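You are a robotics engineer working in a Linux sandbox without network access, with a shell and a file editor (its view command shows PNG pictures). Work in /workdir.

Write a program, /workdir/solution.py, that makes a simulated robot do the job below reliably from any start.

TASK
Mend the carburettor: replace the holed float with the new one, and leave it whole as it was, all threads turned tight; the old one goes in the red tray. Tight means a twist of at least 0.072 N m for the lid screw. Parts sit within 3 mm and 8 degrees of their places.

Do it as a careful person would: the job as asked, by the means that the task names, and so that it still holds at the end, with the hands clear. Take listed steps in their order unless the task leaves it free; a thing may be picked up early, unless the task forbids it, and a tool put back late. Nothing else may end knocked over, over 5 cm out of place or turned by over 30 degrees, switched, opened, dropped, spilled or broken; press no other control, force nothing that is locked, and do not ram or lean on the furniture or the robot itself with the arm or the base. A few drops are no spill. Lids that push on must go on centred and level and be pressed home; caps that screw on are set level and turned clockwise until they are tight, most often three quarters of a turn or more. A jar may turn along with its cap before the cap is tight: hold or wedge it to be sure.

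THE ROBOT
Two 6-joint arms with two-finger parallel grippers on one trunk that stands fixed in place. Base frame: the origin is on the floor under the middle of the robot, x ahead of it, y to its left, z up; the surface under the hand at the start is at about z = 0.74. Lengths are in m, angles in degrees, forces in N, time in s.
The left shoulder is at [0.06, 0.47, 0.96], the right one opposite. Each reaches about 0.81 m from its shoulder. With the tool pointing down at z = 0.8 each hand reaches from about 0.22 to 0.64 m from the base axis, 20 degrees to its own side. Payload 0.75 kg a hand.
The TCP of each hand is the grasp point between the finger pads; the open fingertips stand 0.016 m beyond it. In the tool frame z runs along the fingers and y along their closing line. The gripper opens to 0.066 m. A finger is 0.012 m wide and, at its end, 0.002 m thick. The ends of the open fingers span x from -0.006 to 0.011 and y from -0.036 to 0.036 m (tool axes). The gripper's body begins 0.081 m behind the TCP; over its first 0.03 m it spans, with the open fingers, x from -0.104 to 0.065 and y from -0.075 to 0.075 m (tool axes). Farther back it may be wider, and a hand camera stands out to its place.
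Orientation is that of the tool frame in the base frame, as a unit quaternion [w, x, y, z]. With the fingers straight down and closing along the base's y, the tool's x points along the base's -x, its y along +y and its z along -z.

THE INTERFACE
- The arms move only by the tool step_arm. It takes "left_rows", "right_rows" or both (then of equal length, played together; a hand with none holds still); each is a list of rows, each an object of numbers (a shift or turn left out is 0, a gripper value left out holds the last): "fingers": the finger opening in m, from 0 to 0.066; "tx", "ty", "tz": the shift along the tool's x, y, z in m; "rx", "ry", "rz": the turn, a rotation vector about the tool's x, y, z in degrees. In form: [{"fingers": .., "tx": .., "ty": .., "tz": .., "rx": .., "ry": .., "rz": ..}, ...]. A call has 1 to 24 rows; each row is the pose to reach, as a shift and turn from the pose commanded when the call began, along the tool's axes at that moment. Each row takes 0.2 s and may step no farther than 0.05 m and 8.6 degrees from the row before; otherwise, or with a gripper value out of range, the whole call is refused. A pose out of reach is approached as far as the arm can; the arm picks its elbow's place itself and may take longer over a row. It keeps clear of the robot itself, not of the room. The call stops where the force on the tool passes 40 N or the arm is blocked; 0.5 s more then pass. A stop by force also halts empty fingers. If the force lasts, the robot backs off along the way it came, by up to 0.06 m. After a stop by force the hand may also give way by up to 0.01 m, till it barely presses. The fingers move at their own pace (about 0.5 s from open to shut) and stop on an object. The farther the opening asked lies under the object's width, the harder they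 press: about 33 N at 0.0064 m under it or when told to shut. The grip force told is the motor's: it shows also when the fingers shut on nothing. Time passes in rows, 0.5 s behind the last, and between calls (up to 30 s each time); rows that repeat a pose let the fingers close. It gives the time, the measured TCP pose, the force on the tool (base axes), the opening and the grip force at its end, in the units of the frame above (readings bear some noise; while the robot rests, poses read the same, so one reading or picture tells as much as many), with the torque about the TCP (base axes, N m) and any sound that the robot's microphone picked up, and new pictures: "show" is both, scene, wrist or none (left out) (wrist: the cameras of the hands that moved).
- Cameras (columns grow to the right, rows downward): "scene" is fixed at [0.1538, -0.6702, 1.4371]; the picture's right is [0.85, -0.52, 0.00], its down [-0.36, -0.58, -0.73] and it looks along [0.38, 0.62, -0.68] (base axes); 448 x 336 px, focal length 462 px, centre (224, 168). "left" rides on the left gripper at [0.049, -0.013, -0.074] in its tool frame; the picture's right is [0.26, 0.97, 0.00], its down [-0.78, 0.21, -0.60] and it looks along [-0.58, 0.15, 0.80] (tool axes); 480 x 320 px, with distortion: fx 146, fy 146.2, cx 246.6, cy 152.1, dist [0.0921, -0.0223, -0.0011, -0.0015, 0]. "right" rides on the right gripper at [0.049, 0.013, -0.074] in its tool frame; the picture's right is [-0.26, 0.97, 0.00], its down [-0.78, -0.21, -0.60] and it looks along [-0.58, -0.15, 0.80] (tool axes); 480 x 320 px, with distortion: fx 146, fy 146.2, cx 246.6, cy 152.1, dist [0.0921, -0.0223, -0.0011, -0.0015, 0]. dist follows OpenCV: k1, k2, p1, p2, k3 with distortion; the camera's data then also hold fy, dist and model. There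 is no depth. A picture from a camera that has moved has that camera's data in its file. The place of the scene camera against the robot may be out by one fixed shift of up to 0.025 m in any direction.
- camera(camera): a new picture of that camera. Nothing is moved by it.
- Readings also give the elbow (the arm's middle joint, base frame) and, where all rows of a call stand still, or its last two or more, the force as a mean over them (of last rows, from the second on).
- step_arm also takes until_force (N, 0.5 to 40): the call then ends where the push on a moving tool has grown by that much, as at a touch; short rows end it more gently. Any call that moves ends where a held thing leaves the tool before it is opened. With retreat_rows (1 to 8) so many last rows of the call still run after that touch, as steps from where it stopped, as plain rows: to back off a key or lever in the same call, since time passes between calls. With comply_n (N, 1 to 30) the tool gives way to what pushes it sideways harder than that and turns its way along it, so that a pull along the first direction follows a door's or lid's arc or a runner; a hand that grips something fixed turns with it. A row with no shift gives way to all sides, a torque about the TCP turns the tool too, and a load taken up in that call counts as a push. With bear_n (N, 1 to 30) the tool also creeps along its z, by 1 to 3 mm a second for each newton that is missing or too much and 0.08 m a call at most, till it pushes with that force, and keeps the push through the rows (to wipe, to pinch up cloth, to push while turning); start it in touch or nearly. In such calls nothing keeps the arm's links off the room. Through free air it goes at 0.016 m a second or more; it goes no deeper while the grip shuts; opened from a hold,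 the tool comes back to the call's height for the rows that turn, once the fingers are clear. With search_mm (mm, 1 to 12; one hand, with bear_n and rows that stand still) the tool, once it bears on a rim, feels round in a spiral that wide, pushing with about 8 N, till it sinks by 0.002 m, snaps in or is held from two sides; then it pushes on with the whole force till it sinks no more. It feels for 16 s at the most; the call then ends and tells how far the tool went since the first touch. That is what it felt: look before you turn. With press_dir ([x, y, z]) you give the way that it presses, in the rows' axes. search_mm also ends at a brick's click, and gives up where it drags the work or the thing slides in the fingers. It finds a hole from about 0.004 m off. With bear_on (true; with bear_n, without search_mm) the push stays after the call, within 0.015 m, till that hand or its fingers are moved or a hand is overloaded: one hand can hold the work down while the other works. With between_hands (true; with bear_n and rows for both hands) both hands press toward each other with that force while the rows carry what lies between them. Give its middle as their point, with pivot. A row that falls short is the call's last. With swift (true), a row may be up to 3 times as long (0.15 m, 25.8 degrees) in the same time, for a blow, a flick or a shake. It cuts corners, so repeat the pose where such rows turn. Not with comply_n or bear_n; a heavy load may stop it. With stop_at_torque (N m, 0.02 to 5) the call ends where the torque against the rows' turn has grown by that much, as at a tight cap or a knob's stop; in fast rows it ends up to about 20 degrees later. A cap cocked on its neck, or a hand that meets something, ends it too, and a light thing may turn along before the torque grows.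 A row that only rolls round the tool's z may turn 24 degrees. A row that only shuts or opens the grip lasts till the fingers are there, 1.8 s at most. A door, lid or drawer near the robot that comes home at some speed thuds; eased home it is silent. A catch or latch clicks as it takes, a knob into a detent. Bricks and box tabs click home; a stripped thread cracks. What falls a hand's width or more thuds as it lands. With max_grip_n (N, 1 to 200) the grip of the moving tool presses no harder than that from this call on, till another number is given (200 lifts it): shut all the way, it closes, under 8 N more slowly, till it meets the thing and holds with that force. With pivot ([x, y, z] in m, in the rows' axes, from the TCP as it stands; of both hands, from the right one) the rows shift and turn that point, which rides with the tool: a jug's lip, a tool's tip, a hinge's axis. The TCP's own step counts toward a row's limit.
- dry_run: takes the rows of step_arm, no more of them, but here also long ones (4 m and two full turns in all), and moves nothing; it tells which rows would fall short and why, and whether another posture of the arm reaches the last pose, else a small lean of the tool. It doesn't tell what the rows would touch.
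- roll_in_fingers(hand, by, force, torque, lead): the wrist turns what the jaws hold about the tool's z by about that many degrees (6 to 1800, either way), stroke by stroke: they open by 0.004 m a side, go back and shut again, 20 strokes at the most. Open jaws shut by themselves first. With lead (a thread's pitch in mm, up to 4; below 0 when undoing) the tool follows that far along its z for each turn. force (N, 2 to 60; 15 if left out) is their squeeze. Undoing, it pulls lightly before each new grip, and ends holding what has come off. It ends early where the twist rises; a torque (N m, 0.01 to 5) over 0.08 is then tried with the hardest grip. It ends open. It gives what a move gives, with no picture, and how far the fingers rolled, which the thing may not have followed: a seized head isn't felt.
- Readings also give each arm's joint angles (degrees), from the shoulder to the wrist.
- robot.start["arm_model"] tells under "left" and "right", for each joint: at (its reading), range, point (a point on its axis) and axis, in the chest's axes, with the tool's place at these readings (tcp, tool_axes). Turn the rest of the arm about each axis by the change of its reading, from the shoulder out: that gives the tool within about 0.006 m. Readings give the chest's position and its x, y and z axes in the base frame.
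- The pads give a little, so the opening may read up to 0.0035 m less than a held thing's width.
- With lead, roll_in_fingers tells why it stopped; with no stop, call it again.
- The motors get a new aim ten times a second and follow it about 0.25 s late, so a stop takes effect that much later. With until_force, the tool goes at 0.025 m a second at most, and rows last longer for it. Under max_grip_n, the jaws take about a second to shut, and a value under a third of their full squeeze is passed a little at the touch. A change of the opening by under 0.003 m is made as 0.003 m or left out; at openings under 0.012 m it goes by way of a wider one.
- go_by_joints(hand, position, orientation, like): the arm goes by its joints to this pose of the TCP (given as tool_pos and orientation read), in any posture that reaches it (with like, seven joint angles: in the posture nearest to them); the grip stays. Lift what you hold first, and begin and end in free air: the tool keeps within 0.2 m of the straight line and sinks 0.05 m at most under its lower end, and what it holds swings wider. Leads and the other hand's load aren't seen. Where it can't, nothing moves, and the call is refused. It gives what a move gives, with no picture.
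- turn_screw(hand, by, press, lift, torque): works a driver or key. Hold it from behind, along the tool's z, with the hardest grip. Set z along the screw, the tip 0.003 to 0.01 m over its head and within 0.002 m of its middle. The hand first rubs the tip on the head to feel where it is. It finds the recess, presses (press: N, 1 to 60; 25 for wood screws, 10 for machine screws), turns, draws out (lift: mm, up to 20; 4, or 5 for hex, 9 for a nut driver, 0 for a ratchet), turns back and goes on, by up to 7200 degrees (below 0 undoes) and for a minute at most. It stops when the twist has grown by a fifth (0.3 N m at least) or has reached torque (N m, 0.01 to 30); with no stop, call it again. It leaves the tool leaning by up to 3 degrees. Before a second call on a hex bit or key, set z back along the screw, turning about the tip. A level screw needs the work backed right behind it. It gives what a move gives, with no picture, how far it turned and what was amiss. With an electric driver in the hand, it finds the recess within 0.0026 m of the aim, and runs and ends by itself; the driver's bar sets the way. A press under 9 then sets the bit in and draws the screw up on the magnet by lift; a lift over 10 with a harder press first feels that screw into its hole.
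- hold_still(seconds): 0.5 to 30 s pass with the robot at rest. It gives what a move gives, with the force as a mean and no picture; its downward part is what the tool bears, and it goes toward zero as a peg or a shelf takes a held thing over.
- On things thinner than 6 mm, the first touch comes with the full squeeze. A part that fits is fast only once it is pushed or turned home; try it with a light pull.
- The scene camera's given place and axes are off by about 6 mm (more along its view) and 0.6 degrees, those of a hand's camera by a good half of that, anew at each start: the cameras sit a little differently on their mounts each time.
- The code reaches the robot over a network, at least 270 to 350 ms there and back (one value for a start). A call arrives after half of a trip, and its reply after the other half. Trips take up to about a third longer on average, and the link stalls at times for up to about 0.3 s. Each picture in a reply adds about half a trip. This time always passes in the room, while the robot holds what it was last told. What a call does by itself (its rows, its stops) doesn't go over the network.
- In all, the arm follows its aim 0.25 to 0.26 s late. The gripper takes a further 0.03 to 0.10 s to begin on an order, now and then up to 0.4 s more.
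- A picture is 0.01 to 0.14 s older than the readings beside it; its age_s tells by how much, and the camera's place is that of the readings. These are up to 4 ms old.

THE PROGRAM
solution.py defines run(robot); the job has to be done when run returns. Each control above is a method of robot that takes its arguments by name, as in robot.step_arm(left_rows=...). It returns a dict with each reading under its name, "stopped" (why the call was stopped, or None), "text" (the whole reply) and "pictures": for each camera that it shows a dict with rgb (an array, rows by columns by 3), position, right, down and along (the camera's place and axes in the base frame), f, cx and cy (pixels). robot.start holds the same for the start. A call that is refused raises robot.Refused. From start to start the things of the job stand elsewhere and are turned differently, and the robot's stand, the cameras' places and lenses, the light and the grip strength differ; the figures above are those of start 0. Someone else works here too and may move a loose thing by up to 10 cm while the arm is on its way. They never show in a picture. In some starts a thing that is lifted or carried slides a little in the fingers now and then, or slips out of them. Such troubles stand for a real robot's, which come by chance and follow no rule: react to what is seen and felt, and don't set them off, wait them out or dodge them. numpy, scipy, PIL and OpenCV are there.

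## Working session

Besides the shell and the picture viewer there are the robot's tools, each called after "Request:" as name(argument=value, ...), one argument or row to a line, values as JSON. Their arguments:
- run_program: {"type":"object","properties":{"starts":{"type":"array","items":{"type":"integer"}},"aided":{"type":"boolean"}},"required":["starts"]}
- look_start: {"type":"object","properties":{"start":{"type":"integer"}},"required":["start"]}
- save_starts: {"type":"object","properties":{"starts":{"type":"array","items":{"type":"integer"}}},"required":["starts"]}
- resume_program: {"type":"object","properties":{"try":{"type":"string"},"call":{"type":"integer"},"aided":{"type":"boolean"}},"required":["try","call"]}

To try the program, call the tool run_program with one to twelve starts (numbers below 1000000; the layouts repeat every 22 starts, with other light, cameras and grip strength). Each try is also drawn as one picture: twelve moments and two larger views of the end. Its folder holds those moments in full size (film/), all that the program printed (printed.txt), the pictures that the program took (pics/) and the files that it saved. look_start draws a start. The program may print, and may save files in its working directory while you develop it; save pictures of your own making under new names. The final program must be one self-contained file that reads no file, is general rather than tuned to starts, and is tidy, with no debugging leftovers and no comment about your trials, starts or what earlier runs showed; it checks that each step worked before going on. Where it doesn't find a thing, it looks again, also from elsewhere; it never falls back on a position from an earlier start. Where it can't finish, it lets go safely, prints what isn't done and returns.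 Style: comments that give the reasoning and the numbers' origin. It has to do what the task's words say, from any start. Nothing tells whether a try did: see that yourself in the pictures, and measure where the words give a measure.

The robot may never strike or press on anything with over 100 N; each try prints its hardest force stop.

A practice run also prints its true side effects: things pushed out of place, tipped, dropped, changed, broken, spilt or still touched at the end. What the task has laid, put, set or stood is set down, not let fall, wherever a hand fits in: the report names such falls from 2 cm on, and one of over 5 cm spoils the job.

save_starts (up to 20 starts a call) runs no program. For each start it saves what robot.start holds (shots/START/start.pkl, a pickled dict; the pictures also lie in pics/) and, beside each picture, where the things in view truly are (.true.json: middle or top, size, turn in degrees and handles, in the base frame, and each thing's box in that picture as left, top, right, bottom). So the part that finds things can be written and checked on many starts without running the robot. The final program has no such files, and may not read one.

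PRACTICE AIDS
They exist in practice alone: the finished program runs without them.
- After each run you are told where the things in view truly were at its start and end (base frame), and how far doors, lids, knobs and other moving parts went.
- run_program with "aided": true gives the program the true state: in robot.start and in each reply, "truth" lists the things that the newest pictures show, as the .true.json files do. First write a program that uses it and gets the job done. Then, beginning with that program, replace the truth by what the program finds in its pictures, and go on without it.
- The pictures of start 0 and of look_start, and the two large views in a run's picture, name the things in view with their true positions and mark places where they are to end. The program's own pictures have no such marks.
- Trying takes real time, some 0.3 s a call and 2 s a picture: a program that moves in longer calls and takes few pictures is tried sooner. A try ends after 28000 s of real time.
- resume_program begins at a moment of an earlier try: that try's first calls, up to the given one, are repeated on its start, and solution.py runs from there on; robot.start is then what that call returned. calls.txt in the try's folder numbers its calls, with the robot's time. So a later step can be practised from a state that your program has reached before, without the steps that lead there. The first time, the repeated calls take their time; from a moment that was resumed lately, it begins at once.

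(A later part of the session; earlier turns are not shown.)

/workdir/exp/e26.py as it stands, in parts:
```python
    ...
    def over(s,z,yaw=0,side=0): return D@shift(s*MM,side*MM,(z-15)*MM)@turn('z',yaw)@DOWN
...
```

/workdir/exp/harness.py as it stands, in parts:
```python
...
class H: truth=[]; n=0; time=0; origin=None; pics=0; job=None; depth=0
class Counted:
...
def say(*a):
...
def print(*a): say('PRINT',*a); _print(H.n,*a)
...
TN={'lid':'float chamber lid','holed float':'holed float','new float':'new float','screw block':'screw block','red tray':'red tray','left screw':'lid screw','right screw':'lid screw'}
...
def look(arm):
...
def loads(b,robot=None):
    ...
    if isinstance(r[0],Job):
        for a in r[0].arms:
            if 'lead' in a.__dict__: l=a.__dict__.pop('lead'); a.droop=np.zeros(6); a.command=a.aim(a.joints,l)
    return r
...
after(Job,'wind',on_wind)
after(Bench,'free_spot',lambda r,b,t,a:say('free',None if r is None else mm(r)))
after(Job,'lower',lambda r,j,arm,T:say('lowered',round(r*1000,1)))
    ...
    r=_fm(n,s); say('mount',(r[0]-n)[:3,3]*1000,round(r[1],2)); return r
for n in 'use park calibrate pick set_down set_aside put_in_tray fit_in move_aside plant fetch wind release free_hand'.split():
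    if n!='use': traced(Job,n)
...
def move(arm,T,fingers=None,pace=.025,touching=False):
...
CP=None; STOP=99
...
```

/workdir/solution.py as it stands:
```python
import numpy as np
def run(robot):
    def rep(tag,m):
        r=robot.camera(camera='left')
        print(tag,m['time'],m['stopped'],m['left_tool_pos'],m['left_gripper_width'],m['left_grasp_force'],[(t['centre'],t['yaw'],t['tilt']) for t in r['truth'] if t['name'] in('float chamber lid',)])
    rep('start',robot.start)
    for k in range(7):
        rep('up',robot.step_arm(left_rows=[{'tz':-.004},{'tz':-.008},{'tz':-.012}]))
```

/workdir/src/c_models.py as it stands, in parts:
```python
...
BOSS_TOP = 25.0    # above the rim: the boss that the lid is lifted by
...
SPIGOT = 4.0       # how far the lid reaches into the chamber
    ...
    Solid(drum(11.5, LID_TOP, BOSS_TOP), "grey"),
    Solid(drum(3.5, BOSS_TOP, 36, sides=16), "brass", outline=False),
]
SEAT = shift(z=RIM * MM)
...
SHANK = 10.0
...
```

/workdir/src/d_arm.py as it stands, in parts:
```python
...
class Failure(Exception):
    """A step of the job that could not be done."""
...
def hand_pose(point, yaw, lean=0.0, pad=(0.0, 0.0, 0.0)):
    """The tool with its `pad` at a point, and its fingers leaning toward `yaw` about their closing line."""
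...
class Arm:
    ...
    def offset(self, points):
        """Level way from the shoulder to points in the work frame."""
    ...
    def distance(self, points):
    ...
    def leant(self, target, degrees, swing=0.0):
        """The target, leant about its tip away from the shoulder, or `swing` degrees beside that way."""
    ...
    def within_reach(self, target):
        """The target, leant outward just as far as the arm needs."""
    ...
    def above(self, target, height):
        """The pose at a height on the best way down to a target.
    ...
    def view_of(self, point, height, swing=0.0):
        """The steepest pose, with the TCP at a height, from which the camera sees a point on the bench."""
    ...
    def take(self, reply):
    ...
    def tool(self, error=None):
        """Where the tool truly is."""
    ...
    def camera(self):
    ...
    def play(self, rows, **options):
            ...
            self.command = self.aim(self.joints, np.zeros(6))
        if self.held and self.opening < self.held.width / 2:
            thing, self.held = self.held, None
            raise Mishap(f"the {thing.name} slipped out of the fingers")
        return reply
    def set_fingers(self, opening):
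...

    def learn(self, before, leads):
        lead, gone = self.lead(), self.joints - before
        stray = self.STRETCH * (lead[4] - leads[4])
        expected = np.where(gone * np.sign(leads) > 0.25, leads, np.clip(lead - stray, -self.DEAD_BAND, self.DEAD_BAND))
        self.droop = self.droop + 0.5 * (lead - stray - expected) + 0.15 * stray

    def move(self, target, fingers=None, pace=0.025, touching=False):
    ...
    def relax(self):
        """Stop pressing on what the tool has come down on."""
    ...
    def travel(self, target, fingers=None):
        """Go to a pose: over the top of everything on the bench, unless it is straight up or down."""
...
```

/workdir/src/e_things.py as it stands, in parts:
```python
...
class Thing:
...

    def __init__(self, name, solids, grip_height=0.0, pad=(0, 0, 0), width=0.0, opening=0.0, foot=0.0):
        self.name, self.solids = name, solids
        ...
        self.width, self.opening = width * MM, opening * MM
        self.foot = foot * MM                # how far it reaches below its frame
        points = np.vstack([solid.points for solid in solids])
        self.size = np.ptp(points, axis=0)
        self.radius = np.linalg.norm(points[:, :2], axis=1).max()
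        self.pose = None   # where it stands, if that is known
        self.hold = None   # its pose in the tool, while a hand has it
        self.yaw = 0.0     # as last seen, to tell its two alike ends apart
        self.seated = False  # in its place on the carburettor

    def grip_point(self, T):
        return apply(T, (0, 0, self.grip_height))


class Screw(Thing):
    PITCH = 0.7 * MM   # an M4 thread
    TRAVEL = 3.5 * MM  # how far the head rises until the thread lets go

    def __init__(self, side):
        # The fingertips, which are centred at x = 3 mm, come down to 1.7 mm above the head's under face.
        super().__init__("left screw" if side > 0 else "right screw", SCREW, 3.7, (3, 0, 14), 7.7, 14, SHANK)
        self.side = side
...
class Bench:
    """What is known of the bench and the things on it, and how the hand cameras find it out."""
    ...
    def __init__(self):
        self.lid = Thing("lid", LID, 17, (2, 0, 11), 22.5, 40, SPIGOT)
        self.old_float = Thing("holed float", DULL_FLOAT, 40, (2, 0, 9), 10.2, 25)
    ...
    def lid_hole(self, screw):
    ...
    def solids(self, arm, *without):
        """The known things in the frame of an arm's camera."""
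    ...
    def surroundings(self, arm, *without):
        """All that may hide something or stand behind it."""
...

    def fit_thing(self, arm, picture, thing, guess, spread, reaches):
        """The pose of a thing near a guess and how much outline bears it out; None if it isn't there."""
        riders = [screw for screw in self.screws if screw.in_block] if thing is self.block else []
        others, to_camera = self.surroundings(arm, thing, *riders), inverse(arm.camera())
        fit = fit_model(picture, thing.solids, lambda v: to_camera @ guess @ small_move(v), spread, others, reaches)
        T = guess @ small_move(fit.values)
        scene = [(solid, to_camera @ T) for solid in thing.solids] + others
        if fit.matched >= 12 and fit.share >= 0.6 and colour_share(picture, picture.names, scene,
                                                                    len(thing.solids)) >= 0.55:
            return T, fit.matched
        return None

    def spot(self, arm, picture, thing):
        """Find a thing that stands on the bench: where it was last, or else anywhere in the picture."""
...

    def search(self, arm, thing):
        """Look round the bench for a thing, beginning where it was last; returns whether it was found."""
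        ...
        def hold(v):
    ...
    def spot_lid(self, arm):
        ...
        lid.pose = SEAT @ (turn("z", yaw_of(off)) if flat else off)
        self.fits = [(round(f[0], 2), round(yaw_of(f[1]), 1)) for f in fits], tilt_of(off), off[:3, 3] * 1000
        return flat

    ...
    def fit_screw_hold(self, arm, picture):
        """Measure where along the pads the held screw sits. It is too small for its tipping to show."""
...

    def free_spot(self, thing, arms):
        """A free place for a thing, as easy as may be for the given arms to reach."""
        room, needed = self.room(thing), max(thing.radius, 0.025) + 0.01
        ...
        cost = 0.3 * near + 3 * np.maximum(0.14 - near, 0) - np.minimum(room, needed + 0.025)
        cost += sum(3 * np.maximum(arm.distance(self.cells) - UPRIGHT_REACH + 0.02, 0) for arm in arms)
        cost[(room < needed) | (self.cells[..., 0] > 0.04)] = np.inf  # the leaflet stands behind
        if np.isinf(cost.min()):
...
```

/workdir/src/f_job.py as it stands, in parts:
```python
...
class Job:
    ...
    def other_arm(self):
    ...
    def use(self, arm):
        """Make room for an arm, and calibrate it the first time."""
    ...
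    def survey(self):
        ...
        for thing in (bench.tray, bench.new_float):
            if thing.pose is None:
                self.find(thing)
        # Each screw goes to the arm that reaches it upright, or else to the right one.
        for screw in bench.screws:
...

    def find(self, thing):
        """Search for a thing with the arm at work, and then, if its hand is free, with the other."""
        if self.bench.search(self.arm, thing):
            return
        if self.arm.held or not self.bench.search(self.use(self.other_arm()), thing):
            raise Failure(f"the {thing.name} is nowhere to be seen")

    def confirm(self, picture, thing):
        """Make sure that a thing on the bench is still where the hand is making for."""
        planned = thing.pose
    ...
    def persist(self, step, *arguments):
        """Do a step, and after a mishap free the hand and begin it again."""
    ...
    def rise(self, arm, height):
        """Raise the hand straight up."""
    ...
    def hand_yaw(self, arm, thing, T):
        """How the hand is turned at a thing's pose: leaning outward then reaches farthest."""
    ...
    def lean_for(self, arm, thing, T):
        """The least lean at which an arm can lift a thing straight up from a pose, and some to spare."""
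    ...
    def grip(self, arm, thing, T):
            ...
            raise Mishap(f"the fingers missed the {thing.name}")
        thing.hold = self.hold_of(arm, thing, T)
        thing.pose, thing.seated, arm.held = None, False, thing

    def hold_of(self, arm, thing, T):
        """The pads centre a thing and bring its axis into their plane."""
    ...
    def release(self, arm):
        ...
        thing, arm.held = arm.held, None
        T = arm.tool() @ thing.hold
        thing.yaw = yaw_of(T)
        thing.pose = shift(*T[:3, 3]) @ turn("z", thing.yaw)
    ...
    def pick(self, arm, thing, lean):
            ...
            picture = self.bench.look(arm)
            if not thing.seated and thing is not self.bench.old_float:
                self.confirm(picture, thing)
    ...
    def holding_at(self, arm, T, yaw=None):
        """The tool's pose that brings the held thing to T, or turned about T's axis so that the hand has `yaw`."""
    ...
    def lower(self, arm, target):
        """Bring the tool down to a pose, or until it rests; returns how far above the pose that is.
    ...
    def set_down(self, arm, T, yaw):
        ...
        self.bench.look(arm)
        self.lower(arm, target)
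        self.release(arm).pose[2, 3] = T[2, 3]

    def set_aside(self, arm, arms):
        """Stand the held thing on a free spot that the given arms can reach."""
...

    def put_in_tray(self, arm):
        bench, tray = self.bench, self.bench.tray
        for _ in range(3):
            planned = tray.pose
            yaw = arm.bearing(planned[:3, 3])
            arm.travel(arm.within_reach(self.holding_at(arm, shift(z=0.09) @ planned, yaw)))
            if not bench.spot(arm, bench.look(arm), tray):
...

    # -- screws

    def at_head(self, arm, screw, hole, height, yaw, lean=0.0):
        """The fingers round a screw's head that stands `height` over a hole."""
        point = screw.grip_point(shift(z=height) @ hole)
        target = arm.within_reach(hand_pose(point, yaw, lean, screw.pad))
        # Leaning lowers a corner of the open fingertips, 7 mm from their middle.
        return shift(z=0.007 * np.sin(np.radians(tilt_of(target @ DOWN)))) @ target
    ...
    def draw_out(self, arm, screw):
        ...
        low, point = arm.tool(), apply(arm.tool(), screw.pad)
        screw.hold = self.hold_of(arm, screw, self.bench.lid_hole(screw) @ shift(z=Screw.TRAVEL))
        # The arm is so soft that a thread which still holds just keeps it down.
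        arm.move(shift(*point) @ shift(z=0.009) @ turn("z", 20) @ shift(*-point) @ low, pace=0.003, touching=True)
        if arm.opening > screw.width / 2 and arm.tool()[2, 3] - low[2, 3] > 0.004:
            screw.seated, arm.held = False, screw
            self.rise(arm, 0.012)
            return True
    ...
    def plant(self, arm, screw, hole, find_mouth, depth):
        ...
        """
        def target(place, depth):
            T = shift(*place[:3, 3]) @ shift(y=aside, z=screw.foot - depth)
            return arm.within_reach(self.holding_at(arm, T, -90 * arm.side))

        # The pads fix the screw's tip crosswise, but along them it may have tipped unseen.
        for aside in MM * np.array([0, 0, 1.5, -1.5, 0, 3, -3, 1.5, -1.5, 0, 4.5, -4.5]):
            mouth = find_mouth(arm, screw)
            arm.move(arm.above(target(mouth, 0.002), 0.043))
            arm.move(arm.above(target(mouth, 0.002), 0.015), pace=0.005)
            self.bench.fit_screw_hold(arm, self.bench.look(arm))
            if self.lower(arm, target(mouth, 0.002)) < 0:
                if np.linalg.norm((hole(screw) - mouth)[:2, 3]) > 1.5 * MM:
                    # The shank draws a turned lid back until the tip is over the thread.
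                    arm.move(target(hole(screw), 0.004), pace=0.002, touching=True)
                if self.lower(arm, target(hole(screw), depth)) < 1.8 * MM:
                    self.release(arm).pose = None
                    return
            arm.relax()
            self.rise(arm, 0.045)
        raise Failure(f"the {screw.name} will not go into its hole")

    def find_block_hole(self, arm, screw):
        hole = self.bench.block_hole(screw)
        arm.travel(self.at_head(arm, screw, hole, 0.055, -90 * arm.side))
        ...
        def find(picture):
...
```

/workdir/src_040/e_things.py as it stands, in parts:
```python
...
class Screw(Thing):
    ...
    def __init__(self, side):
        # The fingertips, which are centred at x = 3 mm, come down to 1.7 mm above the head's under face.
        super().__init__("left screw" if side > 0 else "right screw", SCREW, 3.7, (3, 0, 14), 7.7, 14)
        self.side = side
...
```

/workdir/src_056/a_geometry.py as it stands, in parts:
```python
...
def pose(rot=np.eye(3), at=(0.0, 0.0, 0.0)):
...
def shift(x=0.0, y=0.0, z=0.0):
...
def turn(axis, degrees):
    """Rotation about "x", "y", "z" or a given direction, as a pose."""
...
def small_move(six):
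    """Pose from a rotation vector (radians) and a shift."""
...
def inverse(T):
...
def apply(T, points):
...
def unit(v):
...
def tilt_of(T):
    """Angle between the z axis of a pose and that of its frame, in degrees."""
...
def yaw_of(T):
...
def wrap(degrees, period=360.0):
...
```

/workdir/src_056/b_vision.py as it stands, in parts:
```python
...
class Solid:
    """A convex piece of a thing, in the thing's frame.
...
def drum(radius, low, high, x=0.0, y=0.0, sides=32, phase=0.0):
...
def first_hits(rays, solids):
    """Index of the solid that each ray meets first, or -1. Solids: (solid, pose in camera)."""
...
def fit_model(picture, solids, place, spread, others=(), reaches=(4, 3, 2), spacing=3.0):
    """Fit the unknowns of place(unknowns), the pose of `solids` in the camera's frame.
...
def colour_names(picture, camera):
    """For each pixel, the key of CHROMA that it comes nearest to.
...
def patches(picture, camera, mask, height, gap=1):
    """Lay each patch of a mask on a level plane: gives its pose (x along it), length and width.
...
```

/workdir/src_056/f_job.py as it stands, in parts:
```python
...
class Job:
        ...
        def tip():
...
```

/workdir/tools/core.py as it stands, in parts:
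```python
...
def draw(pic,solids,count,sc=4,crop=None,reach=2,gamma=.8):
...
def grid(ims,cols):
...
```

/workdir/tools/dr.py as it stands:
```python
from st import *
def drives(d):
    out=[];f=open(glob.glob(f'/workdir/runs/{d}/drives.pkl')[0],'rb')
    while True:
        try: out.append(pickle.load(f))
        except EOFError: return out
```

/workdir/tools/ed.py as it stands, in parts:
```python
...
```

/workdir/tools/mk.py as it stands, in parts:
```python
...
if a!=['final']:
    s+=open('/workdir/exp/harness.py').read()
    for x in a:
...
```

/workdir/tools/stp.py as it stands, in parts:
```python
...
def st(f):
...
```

```bash
cd /workdir && cp -r src src_068 && cat > /tmp/e1.py <<'E'
from ed import *
# ---- models
sub('src/c_models.py','''    Solid(drum(3.5, BOSS_TOP, 36, sides=16), "brass", outline=False),
]''','''    Solid(drum(3.5, BOSS_TOP, 37, sides=16), "brass", outline=False),
    Solid(drum(17.5, -SPIGOT, 0), "grey"),
]''')
# ---- arm
sub('src/d_arm.py','''        if self.held and self.opening < self.held.width / 2:
            thing, self.held = self.held, None
''','''        if self.held and self.opening < 3 * MM:  # nothing is held by a part so thin
            thing, self.held = self.held, None
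            thing.dropped = True
''')
sub('src/d_arm.py','''    def learn(self, before, leads):
        lead, gone = self.lead(), self.joints - before
        stray''','''    def learn(self, before, leads):
        """Put down to droop whatever a free move ended off by, beyond what friction explains."""
        lead, gone = self.lead(), self.joints - before
        # The robot's aims stray by a millimetre or two along the arm, anew in each move, so that part counts little.
        # It shows in the wrist, which has hardly any friction.
        stray''')
# ---- things
sub('src/e_things.py','''width=0.0, opening=0.0, foot=0.0):''','''width=0.0, opening=0.0):''')
sub('src/e_things.py','''        self.foot = foot * MM                # how far it reaches below its frame
        points = np.vstack([solid.points for solid in solids])
        self.size = np.ptp(points, axis=0)
        self.radius = np.linalg.norm(points[:, :2], axis=1).max()
''','''        self.points = np.vstack([solid.points for solid in solids])
        self.foot = -self.points[:, 2].min()  # how far it reaches below its frame
        self.size = np.ptp(self.points, axis=0)
        self.radius = np.linalg.norm(self.points[:, :2], axis=1).max()
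''')
sub('src/e_things.py','''        self.seated = False  # in its place on the carburettor
''','''        self.seated = False   # in its place on the carburettor
        self.dropped = False  # so that it may lie any way up
''')
sub('src/e_things.py','''        return apply(T, (0, 0, self.grip_height))
''','''        return apply(T, (0, 0, self.grip_height))

    def resting(self, T):
        """A pose raised or lowered until the thing just touches the bench."""
        return shift(z=-apply(T, self.points)[:, 2].min()) @ T
''')
sub('src/e_things.py','7.7, 14, SHANK)','7.7, 14)')
sub('src/e_things.py','22.5, 40, SPIGOT)','22.5, 40)')
between('src/e_things.py','''    def spot(self, arm, picture, thing):''','''    def search(self''','''    def guesses(self, arm, picture, thing):
        """Poses in which a thing might make the patches of its colour."""
        long_way = 90 * (thing.size[1] > thing.size[0] + MM)
        mask = picture.names == thing.solids[0].colour
        for patch, length, width in patches(picture, arm.camera(), mask, thing.size[2] / 2):
            sizes = np.array([length, width]) / np.sort(thing.size[:2])[::-1]
            if 0.6 < sizes.min() and sizes.max() < 2.2 and np.linalg.norm(patch[:2, 3]) < 0.36:
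                yaw = thing.yaw + wrap(yaw_of(patch) - long_way - thing.yaw, 180)
                yield thing.resting(shift(*patch[:3, 3]) @ turn("z", yaw))
                # On its side a float lies level, and the lid on the edges of its flange and its boss.
                lying = turn("y", 121 if thing is self.lid else 90) @ shift(z=thing.foot - 0.4 * thing.size[2])
                for heading in range(0, 360 * thing.dropped, 30):
                    yield thing.resting(patch @ turn("z", heading) @ lying)
        if thing.dropped and thing is self.lid:
            for yaw in range(-90, 90, 15):
                yield SEAT @ turn("z", thing.yaw + yaw)

    def spot(self, arm, picture, thing):
        """Find a loose thing: where it was last, or else anywhere in the picture."""
        def fits(guesses, reaches):
            return [fit for fit in (self.fit_thing(arm, picture, thing, T, reaches) for T in guesses) if fit]

        last = [] if thing.pose is None else [thing.pose]
        if last and not thing.dropped:
            last = [thing.resting(shift(*thing.pose[:3, 3]) @ turn("z", thing.yaw))]
        found = fits(last, (6, 4, 3, 2))
        if thing.dropped or not found:
            found += fits(self.guesses(arm, picture, thing), (8, 5, 3, 2))
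        if found:
            thing.pose = max(found, key=lambda fit: fit[1])[0]
            thing.yaw = yaw_of(thing.pose)
        return bool(found)

''')
sub('src/e_things.py','''thing, guess, spread, reaches):
        """The pose of a thing near a guess and how much outline bears it out; None if it isn't there."""
''','''thing, guess, reaches):
        """The pose of a thing near a guess and how much outline bears it out; None if it isn't there."""
        # The arm's idea of the bench's height and level is better than what a small outline tells of them.
        spread = [0.005, 0.005, 0.15, 8 * MM, 8 * MM, 0.3 * MM]
        if thing.dropped:
            spread = [0.15, 0.15, 0.3, 8 * MM, 8 * MM, 8 * MM]
''')
sub('src/e_things.py','return T, fit.matched','return T, fit.matched * fit.share ** 2')
sub('src/e_things.py','''        self.fits = [(round(f[0], 2), round(yaw_of(f[1]), 1)) for f in fits], tilt_of(off), off[:3, 3] * 1000
''','')
E
./py /tmp/e1.py && cat > tools/t11.py <<'E'
from stp import *
import sys
def upgrade(b):
    n=Bench()
    for a,c in zip(b.things,n.things):
        for k in ('solids','points','foot','size','radius'): setattr(a,k,getattr(c,k))
        a.__dict__.setdefault('dropped',False)
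if __name__=='__main__':
  ims=[]
  for f in sorted(glob.glob(f'runs/{sys.argv[1]}/p*.st')):
    n=int(f[-7:-3])
    if not int(sys.argv[2])<=n<=int(sys.argv[3]): continue
    b,arm,p,truth,o=st(f); upgrade(b); p.names=colour_names(p,arm.camera())
    th=b.lid; th.dropped=True; th.pose=None
    t0=time.time(); r=b.spot(arm,p,th)
    t=[t for t in truth if t['name']=='float chamber lid']
    c=t and (np.array(t[0]['centre'])-o)*1000
    print(n,r,round(time.time()-t0,1),c,*((apply(th.pose,(0,0,.017))*1000,round(tilt_of(th.pose)),round(np.degrees(np.arctan2(th.pose[1,2],th.pose[0,2]))),round(th.yaw)) if r else ()))
    if r:
        T=inverse(arm.camera())@th.pose
        ims.append(draw(p,[(s,T) for s in th.solids],0,3,around(p,T,40)))
  if ims: cv2.imwrite('view/a.png',grid(ims,5))
E
./py tools/t11.py 068_start2 226 270; ./py tools/t11.py 068_start41 243 290
```

```text
228 True 1.5 [   3. -115.   14.] [   4.7 -114.9   16.5] 119 -132 -115
230 False 0.7 [   3. -115.   14.]
232 True 1.0 [   3. -115.   14.] [   5.9 -120.     5.8] 126 -129 -106
234 False 0.1 [   3. -115.   14.]
236 False 0.6 [   3. -115.   14.]
238 True 0.8 [   3. -115.   14.] [   3.8 -118.3   11. ] 118 -149 -142
240 False 0.2 [   3. -115.   14.]
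242 True 1.3 [   3. -115.   14.] [   5.6 -121.4   10.2] 116 -133 -136
244 False 0.4 [   3. -115.   14.]
246 False 0.1 [   3. -115.   14.]
250 True 0.9 [   3. -115.   14.] [   4.4 -116.7    7.3] 120 -132 -114
252 False 0.6 [   3. -115.   14.]
254 False 0.1 [   3. -115.   14.]
256 True 0.7 [   3. -115.   14.] [   4.3 -118.4    7.5] 115 -135 -127
258 False 0.6 [   3. -115.   14.]
260 False 0.6 [   3. -115.   14.]
262 False 0.2 [   3. -115.   14.]
264 False 1.1 [   3. -115.   14.]
266 False 0.5 [   3. -115.   14.]
268 True 0.7 [   3. -115.   14.] [   2.4 -114.8    9.9] 121 -131 -128
246 True 1.1 [ 0.  0. 81.] [ 0.6 -1.1 81.5] 3 -25 15
248 False 0.3 [ 0.  0. 81.]
250 True 0.7 [ 0.  0. 81.] [ 0.6  1.  81. ] 2 68 13
252 False 0.1 [ 0.  0. 81.]
254 True 0.6 [ 0.  0. 81.] [ 0.7  1.  81.7] 2 33 13
256 False 0.3 [ 0.  0. 81.]
258 False 0.5 [ 0.  0. 81.]
260 False 0.9 [ 0.  0. 81.]
262 True 0.6 [ 0.  0. 81.] [-0.1  2.1 82.5] 3 110 28
264 False 0.1 [ 0.  0. 81.]
268 True 0.5 [ 0.  0. 81.] [-0.6  0.9 81.6] 4 100 14
270 True 0.8 [ 0.  0. 81.] [ 0.7 -0.1 81.3] 2 12 14
272 False 0.2 [ 0.  0. 81.]
274 False 0.1 [ 0.  0. 81.]
276 False 0.1 [ 0.  0. 81.]
278 True 0.9 [ 0.  0. 81.] [ 0.4  0.2 81.8] 1 51 14
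280 False 0.3 [ 0.  0. 81.]
282 False 1.3 [ 0.  0. 81.]
284 False 0.1 [ 0.  0. 81.]
286 False 0.2 [ 0.  0. 81.]
```

```bash
cd /workdir && cat > /tmp/e2.py <<'E'
from ed import *
sub('src/e_things.py','spread = [0.15, 0.15, 0.3, 8 * MM, 8 * MM, 8 * MM]','spread = [0.15, 0.15, 0.3, 8 * MM, 8 * MM, 1.5 * MM]')
sub('src/e_things.py','''        mask = picture.names == thing.solids[0].colour
''','''        mask = picture.names == thing.solids[0].colour
        if thing.dropped:  # it may touch something else of its colour
            rays = picture.rays(np.argwhere(mask)[:, ::-1])
            mask[mask] = first_hits(rays, self.surroundings(arm, thing, self.tray))[0] < 0
''')
sub('src/e_things.py','if 0.6 < sizes.min() and','if 0.6 - 0.2 * thing.dropped < sizes.min() and')
J='src/f_job.py'
between(J,'''    def find(self, thing):''','''    def confirm''','''    def find(self, thing):
        """Search for a thing with the arm at work, and then, if its hand is free, with the other."""
        for arm in [self.arm] if self.arm.held else [self.arm, self.other_arm(), self.arm]:
            if self.bench.search(self.use(arm), thing):
                return
            thing.dropped = thing.width > 0  # it may have been knocked over
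        raise Failure(f"the {thing.name} is nowhere to be seen")

''')
between(J,'''        thing.hold = self.hold_of(arm, thing, T)
''','''        T = arm.tool() @ thing.hold
''','''        self.take_up(arm, thing, T, thing.grip_point(T))
        thing.dropped = False

    def take_up(self, arm, thing, T, point, free=(1, 0, 1)):
        """Note a hold. The pads centre the gripped point, and leave the thing's axis only its `free` parts."""
        point, seen = apply(inverse(T), point), inverse(arm.tool()) @ T
        hinge = np.cross(seen[:3, 2], unit(seen[:3, 2] * free))
        aligned = turn(hinge, np.degrees(np.arcsin(np.linalg.norm(hinge)))) @ seen
        thing.hold = pose(aligned[:3, :3], apply(seen, point) * (1, 0, 1)) @ shift(*-point)
        thing.pose, thing.seated, arm.held = None, False, thing

    def release(self, arm):
        """Open the fingers and lift them off; returns the thing."""
        thing, arm.held = arm.held, None
''')
sub(J,'''            if not thing.seated and thing is not self.bench.old_float:''','''            if thing.dropped or not thing.seated and thing is not self.bench.old_float:''')
sub(J,'''        self.lower(arm, target)
        self.release(arm).pose''','''        self.lower(arm, target)
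        arm.relax()
        self.release(arm).pose''')
sub(J,'''        for _ in range(3):
            if thing.pose is None:
                self.find(thing)
''','''        for _ in range(3):
            self.find_upright(thing)
''')
sub(J,'''        if thing.pose is None:
            self.find(thing)
        leans = {arm: self.lean_for(arm, thing, thing.pose) for''','''        self.find_upright(thing)
        leans = {arm: self.lean_for(arm, thing, thing.pose) for''')
sub(J,'''    # -- screws
''','''    # -- things that have fallen

    def find_upright(self, thing):
        """See to it that a thing's place is known and that it stands the right way up."""
        for _ in range(5):
            if thing.pose is None or thing.dropped:
                self.find(thing)
            if tilt_of(thing.pose) < 45:
                return
            self.stand_up(thing)
        raise Failure(f"the {thing.name} will not stand up")

    def side_grip(self, arm, thing):
        """The tool's pose at the stem of a lying float, or with its pads on the upper edge of the lid's flange."""
        T = thing.pose
        heading, bearing = np.degrees(np.arctan2(T[1, 2], T[0, 2])), arm.bearing(T[:3, 3])
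        if thing is not self.bench.lid:
            return hand_pose(thing.grip_point(T), bearing + np.clip(wrap(heading - bearing), -160, 160), 0, thing.pad)
        level = np.cross((0, 0, 1), T[:3, 2])
        # Leaning half as far as the flange does, the hand still clears the carburettor.
        edge = shift(*T[:3, 3] + 19 * MM * unit(np.cross(T[:3, 2], level))) @ turn(level, (tilt_of(T) - 90) / 2)
        return edge @ hand_pose((0, 0, 0), bearing + wrap(heading + 90 - bearing, 180), 0, thing.pad)

    def stand_up(self, thing):
        """Pick up a thing that lies on its side, and set it down with the hand leaning so far that it rights itself."""
        bench, is_lid = self.bench, thing is self.bench.lid
        arm = self.use(min(self.arms, key=lambda a: a.distance(thing.pose[:3, 3]) + 0.02 * (a is not self.arm)))
        arm.travel(arm.view_of(thing.pose[:3, 3], 0.135), fingers=0.03)
        self.confirm(bench.look(arm), thing)
        target = arm.within_reach(self.side_grip(arm, thing))
        arm.travel(arm.within_reach(target @ shift(z=-0.04)))
        bench.look(arm)
        arm.move(target, pace=0.005)
        arm.set_fingers(0)
        self.take_up(arm, thing, thing.pose, apply(target, thing.pad), (0, 1, 0) if is_lid else (1, 0, 1))
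        self.rise(arm, 0.04)

        # The lid rights itself from a tilt of 70 degrees, a float from 45.
        spot = self.find_room(arm, [arm], lambda spot: arm.view_of(spot[:3, 3], 0.18), behind=0.1)
        axis = (DOWN @ thing.hold)[:3, 2]
        outward = hand_pose(spot[:3, 3], arm.bearing(spot[:3, 3]) - np.degrees(np.arctan2(axis[1], axis[0])))
        T = arm.leant(outward, 45 if is_lid else 60) @ thing.hold
        target = self.holding_at(arm, thing.resting(pose(T[:3, :3], spot[:3, 3])))
        arm.travel(shift(z=0.02) @ target)
        self.lower(arm, target)
        thing.pose, arm.held = spot, None
        arm.set_fingers(0.025)
        arm.move(arm.tool() @ shift(z=-0.04), pace=0.003)

    # -- screws
''')
between(J,'''    def set_aside(self, arm, arms):''','''    def put_in_tray''','''    def find_room(self, arm, arms, over, behind=0.0):
        """Find a free spot for the held thing that the given arms can reach, and end at the pose over(spot)."""
        bench, spot = self.bench, None
        for point in bench.VIEWS:
            last, spot = spot, bench.free_spot(arm.held, arms, behind)
            if spot is not None and last is not None and np.linalg.norm((spot - last)[:3, 3]) < 0.03:
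                break  # it is still free when seen from above it
            arm.travel(arm.view_of(point, 0.2) if spot is None else arm.within_reach(over(spot)))
            bench.look(arm)
        if spot is None:
            raise Failure(f"there is no room to set the {arm.held.name} down")
        return spot

    def set_aside(self, arm, arms):
        """Stand the held thing on a free spot that the given arms can reach."""
        def yaw(spot):
            return self.hand_yaw(arm, arm.held, spot)

        spot = self.find_room(arm, arms, lambda spot: self.holding_at(arm, shift(z=0.115) @ spot, yaw(spot)))
        self.set_down(arm, spot, yaw(spot))

''')
sub('src/e_things.py','''    def free_spot(self, thing, arms):
        """A free place for a thing, as easy as may be for the given arms to reach."""''','''    def free_spot(self, thing, arms, behind=0.0):
        """A free place for a thing, as easy as may be for the given arms to reach.

        A leaning hand needs room as far as `behind` toward its shoulder.
        """''')
sub('src/e_things.py','''        cost += sum(3 * np.maximum(arm.distance(self.cells) - UPRIGHT_REACH + 0.02, 0) for arm in arms)
''','''        for arm in arms:
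            hand = self.cells[..., :2] - behind * unit(arm.offset(self.cells))
            cost += 60 * behind * np.maximum(0.16 - np.linalg.norm(hand - BODY[0].points.mean(0)[:2], axis=-1), 0)
            cost += 3 * np.maximum(arm.distance(self.cells) - UPRIGHT_REACH + 0.02, 0)
''')
# screws
sub(J,'''        screw.hold = self.hold_of(arm, screw, self.bench.lid_hole(screw) @ shift(z=Screw.TRAVEL))
''','''        hold = inverse(low) @ self.bench.lid_hole(screw) @ shift(z=Screw.TRAVEL)
''')
sub(J,'''            screw.seated, arm.held = False, screw
''','''            self.take_up(arm, screw, arm.tool() @ hold, screw.grip_point(arm.tool() @ hold))
''')
between(J,'''        def target(place, depth):''','''    def find_block_hole''','''        def target(place, depth):
            T = shift(*place[:3, 3] - bias) @ shift(y=aside, z=screw.foot - depth)
            return arm.within_reach(self.holding_at(arm, T, -90 * arm.side))

        bias = np.zeros(3)  # by which the hand tends to land beside its aim
        # The pads fix the screw's tip crosswise, but along them it may have tipped unseen.
        for aside in MM * np.array([0, 0, 0, 1.5, -1.5, 0, 3, -3, 1.5, -1.5, 0, 4.5, -4.5]):
            mouth = find_mouth(arm, screw)
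            arm.move(arm.above(target(mouth, 0.002), 0.043))
            arm.move(arm.above(target(mouth, 0.002), 0.015), pace=0.005)
            self.bench.fit_screw_hold(arm, self.bench.look(arm))
            if self.lower(arm, target(mouth, 0.002)) < 1.2 * MM:
                if np.linalg.norm((hole(screw) - mouth)[:2, 3]) > 2 * MM:
                    # The shank draws a turned lid back until the tip is over the thread.
                    arm.move(target(hole(screw), 0.005), pace=0.002, touching=True)
                if self.lower(arm, target(hole(screw), depth)) < depth - 1.5 * MM:
                    self.release(arm).pose = None
                    return
            bias[:2] += 0.4 * (arm.tip(arm.tool()) - mouth[:3, 3] - (0, aside, 0))[:2]
            self.rise(arm, 0.045)
        raise Failure(f"the {screw.name} will not go into its hole")

''')
sub(J,'''    def at_head(self, arm, screw, hole, height, yaw, lean=0.0):''','''    def at_head(self, arm, screw, hole, height, yaw):''')
sub(J,'hand_pose(point, yaw, lean, screw.pad))\n        # Leaning','hand_pose(point, yaw, 0, screw.pad))\n        # Leaning')
sub('exp/harness.py',"lambda r,b,t,a:say('free'","lambda r,b,t,*a:say('free'")
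sub('exp/harness.py',"release free_hand'","release free_hand stand_up'")
E
./py /tmp/e2.py; ./py tools/t11.py 068_start2 226 270 | grep True;  grep -h -A12 "> plant.*0.003" runs/068*/log.txt | grep lowered | awk '{print $NF}' | xargs
```

```text
234 True 2.1 [   3. -115.   14.] [   1.4 -115.6   13.9] 123 -142 -140
238 True 1.9 [   3. -115.   14.] [   3.6 -113.5   23.2] 112 -152 -154
264 True 2.6 [   3. -115.   14.] [   3.5 -114.2   14.1] 123 -129 -138
268 True 1.7 [   3. -115.   14.] [   2.8 -117.9   14.6] 121 -130 -124
-1.1 -1.2 -1.7 -0.7 -2.6 -2.9 -0.9 -1.0 1.2 1.2 -1.4 -0.4 -2.4 -1.4 -1.7 -3.0 -1.5 -1.7 -1.5 -1.7 -1.3 -2.2 -2.1 -2.5 0.1 -2.8
```

```bash
cd /workdir && cat > /tmp/e3.py <<'E'
from ed import *
sub('src/e_things.py','''        fit = fit_model(picture, thing.solids, lambda v: to_camera @ guess @ small_move(v), spread, others, reaches)
        T = guess @ small_move(fit.values)
''','''
        def place(v):
            return shift(*v[3:]) @ guess @ small_move(v * (1, 1, 1, 0, 0, 0))

        fit = fit_model(picture, thing.solids, lambda v: to_camera @ place(v), spread, others, reaches)
        T = place(fit.values)
''')
E
./py /tmp/e3.py; ./py tools/t11.py 068_start2 226 270 | grep True
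```

```text
232 True 2.0 [   3. -115.   14.] [   3.9 -117.5   13. ] 124 -142 -141
234 True 2.2 [   3. -115.   14.] [   0.9 -115.3   13.5] 123 -140 -128
238 True 1.9 [   3. -115.   14.] [   3.3 -115.9   14.6] 118 -151 -147
242 True 2.2 [   3. -115.   14.] [   1.7 -120.6   15.1] 115 -133 -131
250 True 2.1 [   3. -115.   14.] [   2.9 -115.9   12.9] 123 -131 -115
254 True 1.8 [   3. -115.   14.] [   1.7 -118.    15.2] 114 -135 -112
264 True 2.9 [   3. -115.   14.] [   4.3 -113.    13.1] 125 -133 -124
268 True 1.8 [   3. -115.   14.] [   2.7 -117.5   13.7] 121 -130 -126
```

View /workdir/view/a.png

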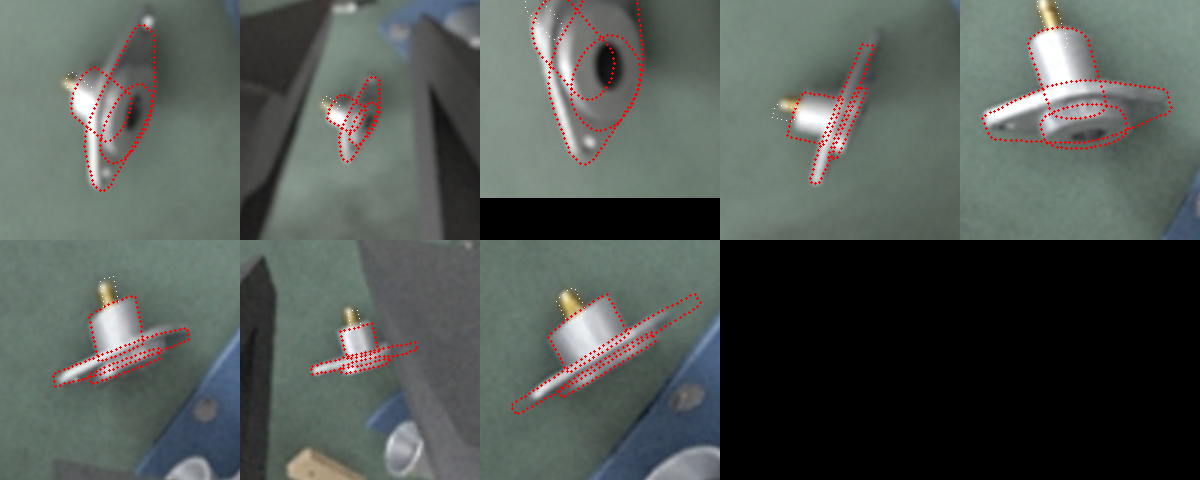

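```bash
cd /workdir && cat > /tmp/e4.py <<'E'
from ed import *
sub('src/e_things.py','''                # On its side a float lies level, and the lid on the edges of its flange and its boss.
                lying = turn("y", 121 if thing is self.lid else 90) @ shift(z=thing.foot - 0.4 * thing.size[2])
                for heading in range(0, 360 * thing.dropped, 30):
                    yield thing.resting(patch @ turn("z", heading) @ lying)
''','''                for heading, side in itertools.product(range(0, 360, 30), sides if thing.dropped else []):
                    yield thing.resting(patch @ turn("z", heading) @ side @ shift(z=thing.foot - 0.4 * thing.size[2]))
''')
sub('src/e_things.py','''        mask = picture.names == thing.solids[0].colour
''','''        # On its side a float lies level, and the lid on its boss and a straight edge of its flange.
        sides = [turn("y", 121) @ turn("z", roll) for roll in (-32, 32)] if thing is self.lid else [turn("y", 90)]
        mask = picture.names == thing.solids[0].colour
''')
sub('exp/harness.py','''        for a in r[0].arms:
''','''        for a,c in zip(r[0].bench.things,Bench().things):
            for k in ('solids','points','foot','size','radius'): setattr(a,k,getattr(c,k))
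            a.__dict__.setdefault('dropped',False)
        for a in r[0].arms:
''')
E
./py /tmp/e4.py; ./py tools/t11.py 068_start2 226 270 | grep True; ls runs/068_start2/cp* runs/068_start41/cp*; python tools/mk.py runs/068_start2/cp03_214.st STOP=4
```

```text
232 True 2.5 [   3. -115.   14.] [   2.8 -116.1   13.3] 122 -141 -132
234 True 2.8 [   3. -115.   14.] [   2.2 -116.1   13.3] 123 -137 -120
238 True 2.3 [   3. -115.   14.] [   2.7 -115.3   14.2] 119 -146 -135
242 True 3.3 [   3. -115.   14.] [   1.8 -120.7   15.1] 115 -131 -105
250 True 2.6 [   3. -115.   14.] [   2.8 -115.7   13.6] 121 -128 -90
254 True 2.4 [   3. -115.   14.] [   2.1 -118.2   15.6] 113 -136 -88
256 True 2.5 [   3. -115.   14.] [   1.7 -115.7   13.5] 122 -130 -108
264 True 4.1 [   3. -115.   14.] [   2.8 -114.4   13.8] 122 -130 -106
268 True 2.2 [   3. -115.   14.] [   2.8 -117.3   13.5] 121 -129 -96
runs/068_start2/cp00_0.st
runs/068_start2/cp01_26.st
runs/068_start2/cp02_110.st
runs/068_start2/cp03_214.st
runs/068_start41/cp00_0.st
runs/068_start41/cp01_22.st
runs/068_start41/cp02_121.st
runs/068_start41/cp03_232.st
```

Request:
resume_program(
  try="068_start2",
  call=214,
  aided=true,
)

```text
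start 2: the program ran to its end; ended at 609 s after 32 calls; force stops 0; side effects: none; picture: runs/072_start2/film.png
truly, at the start (base frame, m): new float middle [0.559, 0.199, 0.766], turned 70.0 degrees; float chamber lid middle [0.483, 0.06, 0.821], turned -90.0 degrees; red tray top [0.344, 0.134, 0.744], turned 107.0 degrees; cross screwdriver middle [0.376, -0.065, 0.755], turned 58.0 degrees; red tray middle [0.344, 0.134, 0.751], turned -73.0 degrees; finned head middle [0.398, -0.3, 0.755], turned -90.0 degrees
truly, at the end (base frame, m): new float middle [0.559, 0.199, 0.766], turned 70.0 degrees; float chamber lid middle [0.488, 0.24, 0.761], turned -89.0 degrees; lid screw middle [0.358, 0.02, 0.748], turned -145.0 degrees; holed float middle [0.482, 0.061, 0.795], turned -90.0 degrees; red tray top [0.344, 0.134, 0.744], turned 107.0 degrees; red tray middle [0.344, 0.134, 0.751], turned -73.0 degrees; head nut middle [0.326, -0.41, 0.754], turned -90.0 degrees; head nut middle [0.326, -0.457, 0.754], turned -90.0 degrees; screw block middle [0.638, 0.016, 0.746], turned -97.0 degrees; brass washer middle [0.378, -0.41, 0.757], turned -90.0 degrees; head nut middle [0.326, -0.504, 0.754], turned -90.0 degrees; finned head middle [0.398, -0.3, 0.755], turned -90.0 degrees; head nut middle [0.326, -0.551, 0.754], turned -90.0 degrees; small parts board middle [0.353, -0.535, 0.751], turned -90.0 degrees; new piston middle [0.483, -0.425, 0.762], turned -90.0 degrees; cross screwdriver middle [0.376, -0.065, 0.755], turned 58.0 degrees
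224 !! None stopped in row 5 (left hand): the held thing left the tool; the commanded pose is now the measured one
224 Trying again: the lid slipped out of the fingers.
```

```bash
cd /workdir && cut -c1-170 runs/072_start2/log.txt | tail -36
```

```text
 214      0  ===== 3 lift the lid off
 214      0  > move_aside lid 
 214      0   free [  5. 180.   4.]
 214      0   > pick left lid 6
 217    542    look l [ -2.2  -1.3 169.8] yaw -91 lean 11.2 138/155 True corr [-0.1  0.  -0.2] 0.3
 219    546    look l [ -3.    1.5 120. ] yaw -90 lean 8.9 171/190 True corr [-0.9  1.5 -1.2] 0.4
 222    552    grip 0.0228 22.7 [ 0.1 -1.4 92.7] yaw -90 lean 6.2 [ 2.7  0.  11.5]
 223    556   > set_aside left 
 223    556    free [  5. 180.   4.]
 224    558    !! None stopped in row 5 (left hand): the held thing left the tool; the commanded pose is now the measured one
 224    558  PRINT Trying again: the lid slipped out of the fingers.
 224    558  > free_hand
 226    562  > move_aside lid 
 226    562   > search left lid
 228    566    look l [ -2.4  23.3 196.7] yaw -44 lean 6.3 132/154 True corr [ 0.4  0.1 -0.1] 0.2
 228    566    spot True lid est [ 0.  -2.3 81. ] y11 t4 ERR [ 0.  -2.3 -0. ] true y-80 t0
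 228    566   free [  5. 180.   4.]
 228    566   > pick left lid 6
 230    572    look l [ -4.2  -2.  165.6] yaw -79 lean 11.1 130/137 True corr [-0.3  0.  -0.1] 0.1
 230    572    spot True lid est [-0.2 -1.9 81.1] y10 t2 ERR [-0.2 -1.9  0.1] true y-80 t0
 232    578    look l [ -2.9  -1.1 121.5] yaw -80 lean 9.7 147/165 True corr [ 0.2 -0.6  0.2] 0.1
 232    578    spot True lid est [-0.3 -1.3 81.1] y9 t1 ERR [-0.3 -1.3  0.1] true y-80 t0
 235    586    grip 0.0228 22.9 [-0.4 -0.9 92.3] yaw -81 lean 6.0 [ 0.8 -0.  11.1]
 236    589   > set_aside left 
 236    589    free [  5. 180.   4.]
 240    596    look l [  5.  180.5 146.6] yaw -90 lean 7.0 15/21 False corr [0. 0. 0.] 0.0
 240    596    free [  5. 180.   4.]
 240    596    > set_down left  -90.0
 242    600     look l [  4.9 180.5  48.9] yaw -90 lean 8.1 40/57 True corr [ 0.4 -0.4  0.3] 0.1
 243    604     down to z -2.0 off [ 0.9 -0.6  3.4] fz 6.3 elbow 88
 243    604     lowered 1.4
 244    605     > release left
```

```bash
cd /workdir && cat > exp/drop.py <<'E'

def run(robot):
    robot=Counted(robot)
    job,k0,H.n,H.origin=loads(base64.b64decode(CP),robot); H.n=N0
    for a in job.arms: a.take(robot.start); a.command=a.aim(a.joints,np.zeros(6))
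    b=job.bench; th=getattr(b,WHAT); rng=np.random.default_rng(SEED)
    if LOST: th.pose=None; th.dropped=True; th.seated=False
    def get():
        job.find_upright(th)
        leans={a:max(job.lean_for(a,th,th.pose),job.lean_for(a,th,SEAT)) for a in job.arms}
        a=min(job.arms,key=lambda a:leans[a]+8*(a is not job.arm)); job.pick(a,th,min(leans[a],38))
    for k in range(ND):
        say('===== drop',k)
        try: job.persist(get)
        except (Failure,robot.Refused) as e: say('FAILED',repr(e)); say(traceback.format_exc()[-900:]); return
        a=job.arm; ang=rng.uniform(-180,180); r=rng.uniform(*RAD)
        T=shift(*CENTRE)@turn('z',ang)@shift(r,0,rng.uniform(.04,.07))@turn('z',-ang)
        a.travel(a.within_reach(a.leant(job.holding_at(a,T,job.hand_yaw(a,th,T)),LEAN)))
        a.set_fingers(th.width+.006); a.held=None; th.dropped=True; job.rise(a,.03); a.look()
        print('fell',[(((np.array(t['centre'])-H.origin)*1000).round(),t['tilt']) for t in H.truth if t['name']==TN[th.name]])
E
python tools/mk.py runs/068_start2/cp03_214.st N0=226 'WHAT="lid"' LOST=1 SEED=1 ND=10 'RAD=(.004,.022)' 'CENTRE=(0,0,.064)' LEAN=5 drop
```

```text
(no output)
```

Request:
resume_program(
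  try="068_start2",
  call=226,
  aided=true,
)

```text
start 2: the program ran to its end; ended at 690 s after 50 calls; force stops 0; side effects: none; picture: runs/073_start2/film.png
truly, at the start (base frame, m): new float middle [0.559, 0.199, 0.766], turned 70.0 degrees; float chamber lid middle [0.483, 0.06, 0.821], turned -90.0 degrees; red tray top [0.344, 0.134, 0.744], turned 107.0 degrees; cross screwdriver middle [0.376, -0.065, 0.755], turned 58.0 degrees; red tray middle [0.344, 0.134, 0.751], turned -73.0 degrees; finned head middle [0.398, -0.3, 0.755], turned -90.0 degrees
truly, at the end (base frame, m): new float middle [0.559, 0.199, 0.766], turned 70.0 degrees; float chamber lid middle [0.416, 0.199, 0.754], turned -25.0 degrees; lid screw middle [0.358, 0.02, 0.748], turned -145.0 degrees; lid screw middle [0.459, 0.219, 0.743], turned 121.0 degrees; holed float middle [0.483, 0.062, 0.795], turned -91.0 degrees; red tray top [0.344, 0.134, 0.744], turned 107.0 degrees; head nut middle [0.326, -0.41, 0.754], turned -90.0 degrees; red tray middle [0.344, 0.134, 0.751], turned -73.0 degrees; head nut middle [0.326, -0.457, 0.754], turned -90.0 degrees; screw block middle [0.638, 0.016, 0.746], turned -97.0 degrees; brass washer middle [0.378, -0.41, 0.757], turned -90.0 degrees; cross screwdriver middle [0.376, -0.065, 0.755], turned 58.0 degrees; head nut middle [0.326, -0.504, 0.754], turned -90.0 degrees; brass washer middle [0.378, -0.457, 0.757], turned -90.0 degrees; finned head middle [0.398, -0.3, 0.755], turned -90.0 degrees; brass washer middle [0.378, -0.504, 0.757], turned -90.0 degrees
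232 Trying again: the lid was not where it had been.
243 Trying again: the lid was not where it had been.
255 Trying again: the fingers missed the lid.
266 Trying again: the lid was not where it had been.
274 Trying again: the lid was not where it had been.
276 FAILED Failure('the lid was not where it had been')
```

```bash
cd /workdir && cut -c1-150 runs/073_start2/log.txt | head -80; ./py - <<'E'
from stp import *
fs=sorted(glob.glob('runs/073_start2/p*.png'))
cv2.imwrite('view/a.png',grid([cv2.imread(f) for f in fs[:4]],2)); print(fs[:4])
E
```

```text
 226      0  ===== drop 0
 226      0  > search left lid
 228    564   look l [ -2.7  22.8 200.6] yaw -44 lean 6.3 109/153 True corr [ 0.3  0.2 -0.2] 0.1
 228    564   spot True lid est [ 4.7 -8.7 81.2] y59 t1 ERR [   8.7  -32.7 -106.8] true y-43 t1
 228    564  > pick left lid 8
 230    572   look l [  3.7  -8.4 172.4] yaw -44 lean 15.4 138/150 True corr [ 0.2 -0.  -0.1] 0.1
 230    572   spot False lid
 230    572   > search left lid
 232    578    look l [  1.   14.4 199.7] yaw -45 lean 6.0 125/138 True corr [-0.1  0.1 -0.1] 0.0
 232    578    spot True lid est [ 6.4 -9.5 80.7] y60 t10 ERR [  73.4 -148.5   66.7] true y-25 t121
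 232    578  PRINT Trying again: the lid was not where it had been.
 232    578  > free_hand
 234    585  > search left lid
 236    587   look l [  1.5  15.2 199.6] yaw -45 lean 6.2 124/137 True corr [ 0.2  0.1 -0.1] 0.2
 236    587   spot True lid est [ 6.8 -9.7 80.4] y59 t14 ERR [  73.8 -148.7   66.4] true y-25 t121
 236    587  > pick left lid 8
 238    592   look l [  4.5  -7.5 166.5] yaw -45 lean 14.5 143/153 True corr [ 0.1 -0.1 -0. ] 0.0
 238    592   spot True lid est [  7.1 -10.3  80.4] y65 t13 ERR [  74.1 -149.3   66.4] true y-25 t121
 240    599   look l [  5.4  -9.7 121. ] yaw -45 lean 12.7 159/169 True corr [ 0.  -0.2 -0. ] 0.0
 240    599   spot False lid
 240    599   > search left lid
 243    606    look l [  0.6  14.8 201.6] yaw -45 lean 6.3 127/139 True corr [-0.   0.2 -0.1] 0.1
 243    606    spot True lid est [ 8.  -9.3 80.1] y61 t16 ERR [  75.  -148.3   66.1] true y-25 t121
 243    606  PRINT Trying again: the lid was not where it had been.
 243    606  > free_hand
 245    613  > search left lid
 247    615   look l [  0.7  15.3 194.9] yaw -45 lean 5.6 124/138 True corr [-0.1  0.4 -0.4] 0.1
 247    615   spot True lid est [ 7.8 -9.1 80.1] y61 t17 ERR [  74.8 -148.1   66.1] true y-25 t121
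 247    615  > pick left lid 8
 249    620   look l [  7.3  -7.8 165.7] yaw -45 lean 14.5 139/152 True corr [-0.1 -0.5  0.1] 0.2
 249    620   spot True lid est [  9.5 -10.6  79.8] y66 t20 ERR [  76.5 -149.6   65.8] true y-25 t121
 251    627   look l [  8.2 -11.  120. ] yaw -45 lean 12.9 161/177 True corr [ 0.4 -0.3  0. ] 0.1
 251    627   spot True lid est [  9.8 -11.2  79.3] y68 t24 ERR [  76.8 -150.2   65.3] true y-25 t121
 255    637  PRINT Trying again: the fingers missed the lid.
 255    637  > free_hand
 257    641  > search left lid
 260    645   look l [ -0.   14.7 197.1] yaw -45 lean 5.8 127/141 True corr [-0.   0.1 -0.2] 0.1
 260    645   spot False lid
 262    650   look l [ -1.6  23.1 198.4] yaw -44 lean 6.1 123/135 True corr [ 0.   0.1 -0.1] 0.1
 262    650   spot True lid est [ 5.2 -8.4 80.7] y59 t10 ERR [  72.2 -147.4   66.7] true y-25 t121
 262    650  > pick left lid 8
 264    656   look l [  3.   -8.4 168.5] yaw -45 lean 14.7 147/155 True corr [ 0.2 -0.2  0. ] 0.1
 264    656   spot False lid
 264    656   > search left lid
 266    662    look l [ -0.5  17.1 199. ] yaw -45 lean 6.0 122/136 True corr [-0.   0.2 -0. ] 0.1
 266    662    spot True lid est [ 5.8 -9.1 80.5] y59 t13 ERR [  72.8 -148.1   66.5] true y-25 t121
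 266    662  PRINT Trying again: the lid was not where it had been.
 266    662  > free_hand
 268    669  > search left lid
 270    670   look l [  0.3  16.3 200.4] yaw -45 lean 6.2 121/137 True corr [-0.   0.1 -0.1] 0.1
 270    670   spot True lid est [ 7.1 -9.4 80.1] y60 t16 ERR [  74.1 -148.4   66.1] true y-25 t121
 270    670  > pick left lid 8
 272    676   look l [  6.   -8.3 167.3] yaw -45 lean 14.4 139/154 True corr [-0.1 -0.1 -0.2] 0.1
 272    676   spot False lid
 272    676   > search left lid
 274    682    look l [  0.8  14.8 199.3] yaw -45 lean 5.7 128/140 True corr [ 0.1  0.2 -0.1] 0.1
 274    682    spot True lid est [ 6.8 -9.2 79.9] y59 t17 ERR [  73.8 -148.2   65.9] true y-25 t121
 274    682  PRINT Trying again: the lid was not where it had been.
 274    682  > free_hand
 276    689  FAILED Failure('the lid was not where it had been')
 276    689  Traceback (most recent call last):
  File "solution.py", line 1964, in run
    try: job.persist(get)
         ~~~~~~~~~~~^^^^^
  File "solution.py", line 1282, in persist
    raise Failure(str(trouble))
<run_path>.Failure: the lid was not where it had been

['runs/073_start2/p0228.png', 'runs/073_start2/p0230.png', 'runs/073_start2/p0232.png', 'runs/073_start2/p0236.png']
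```

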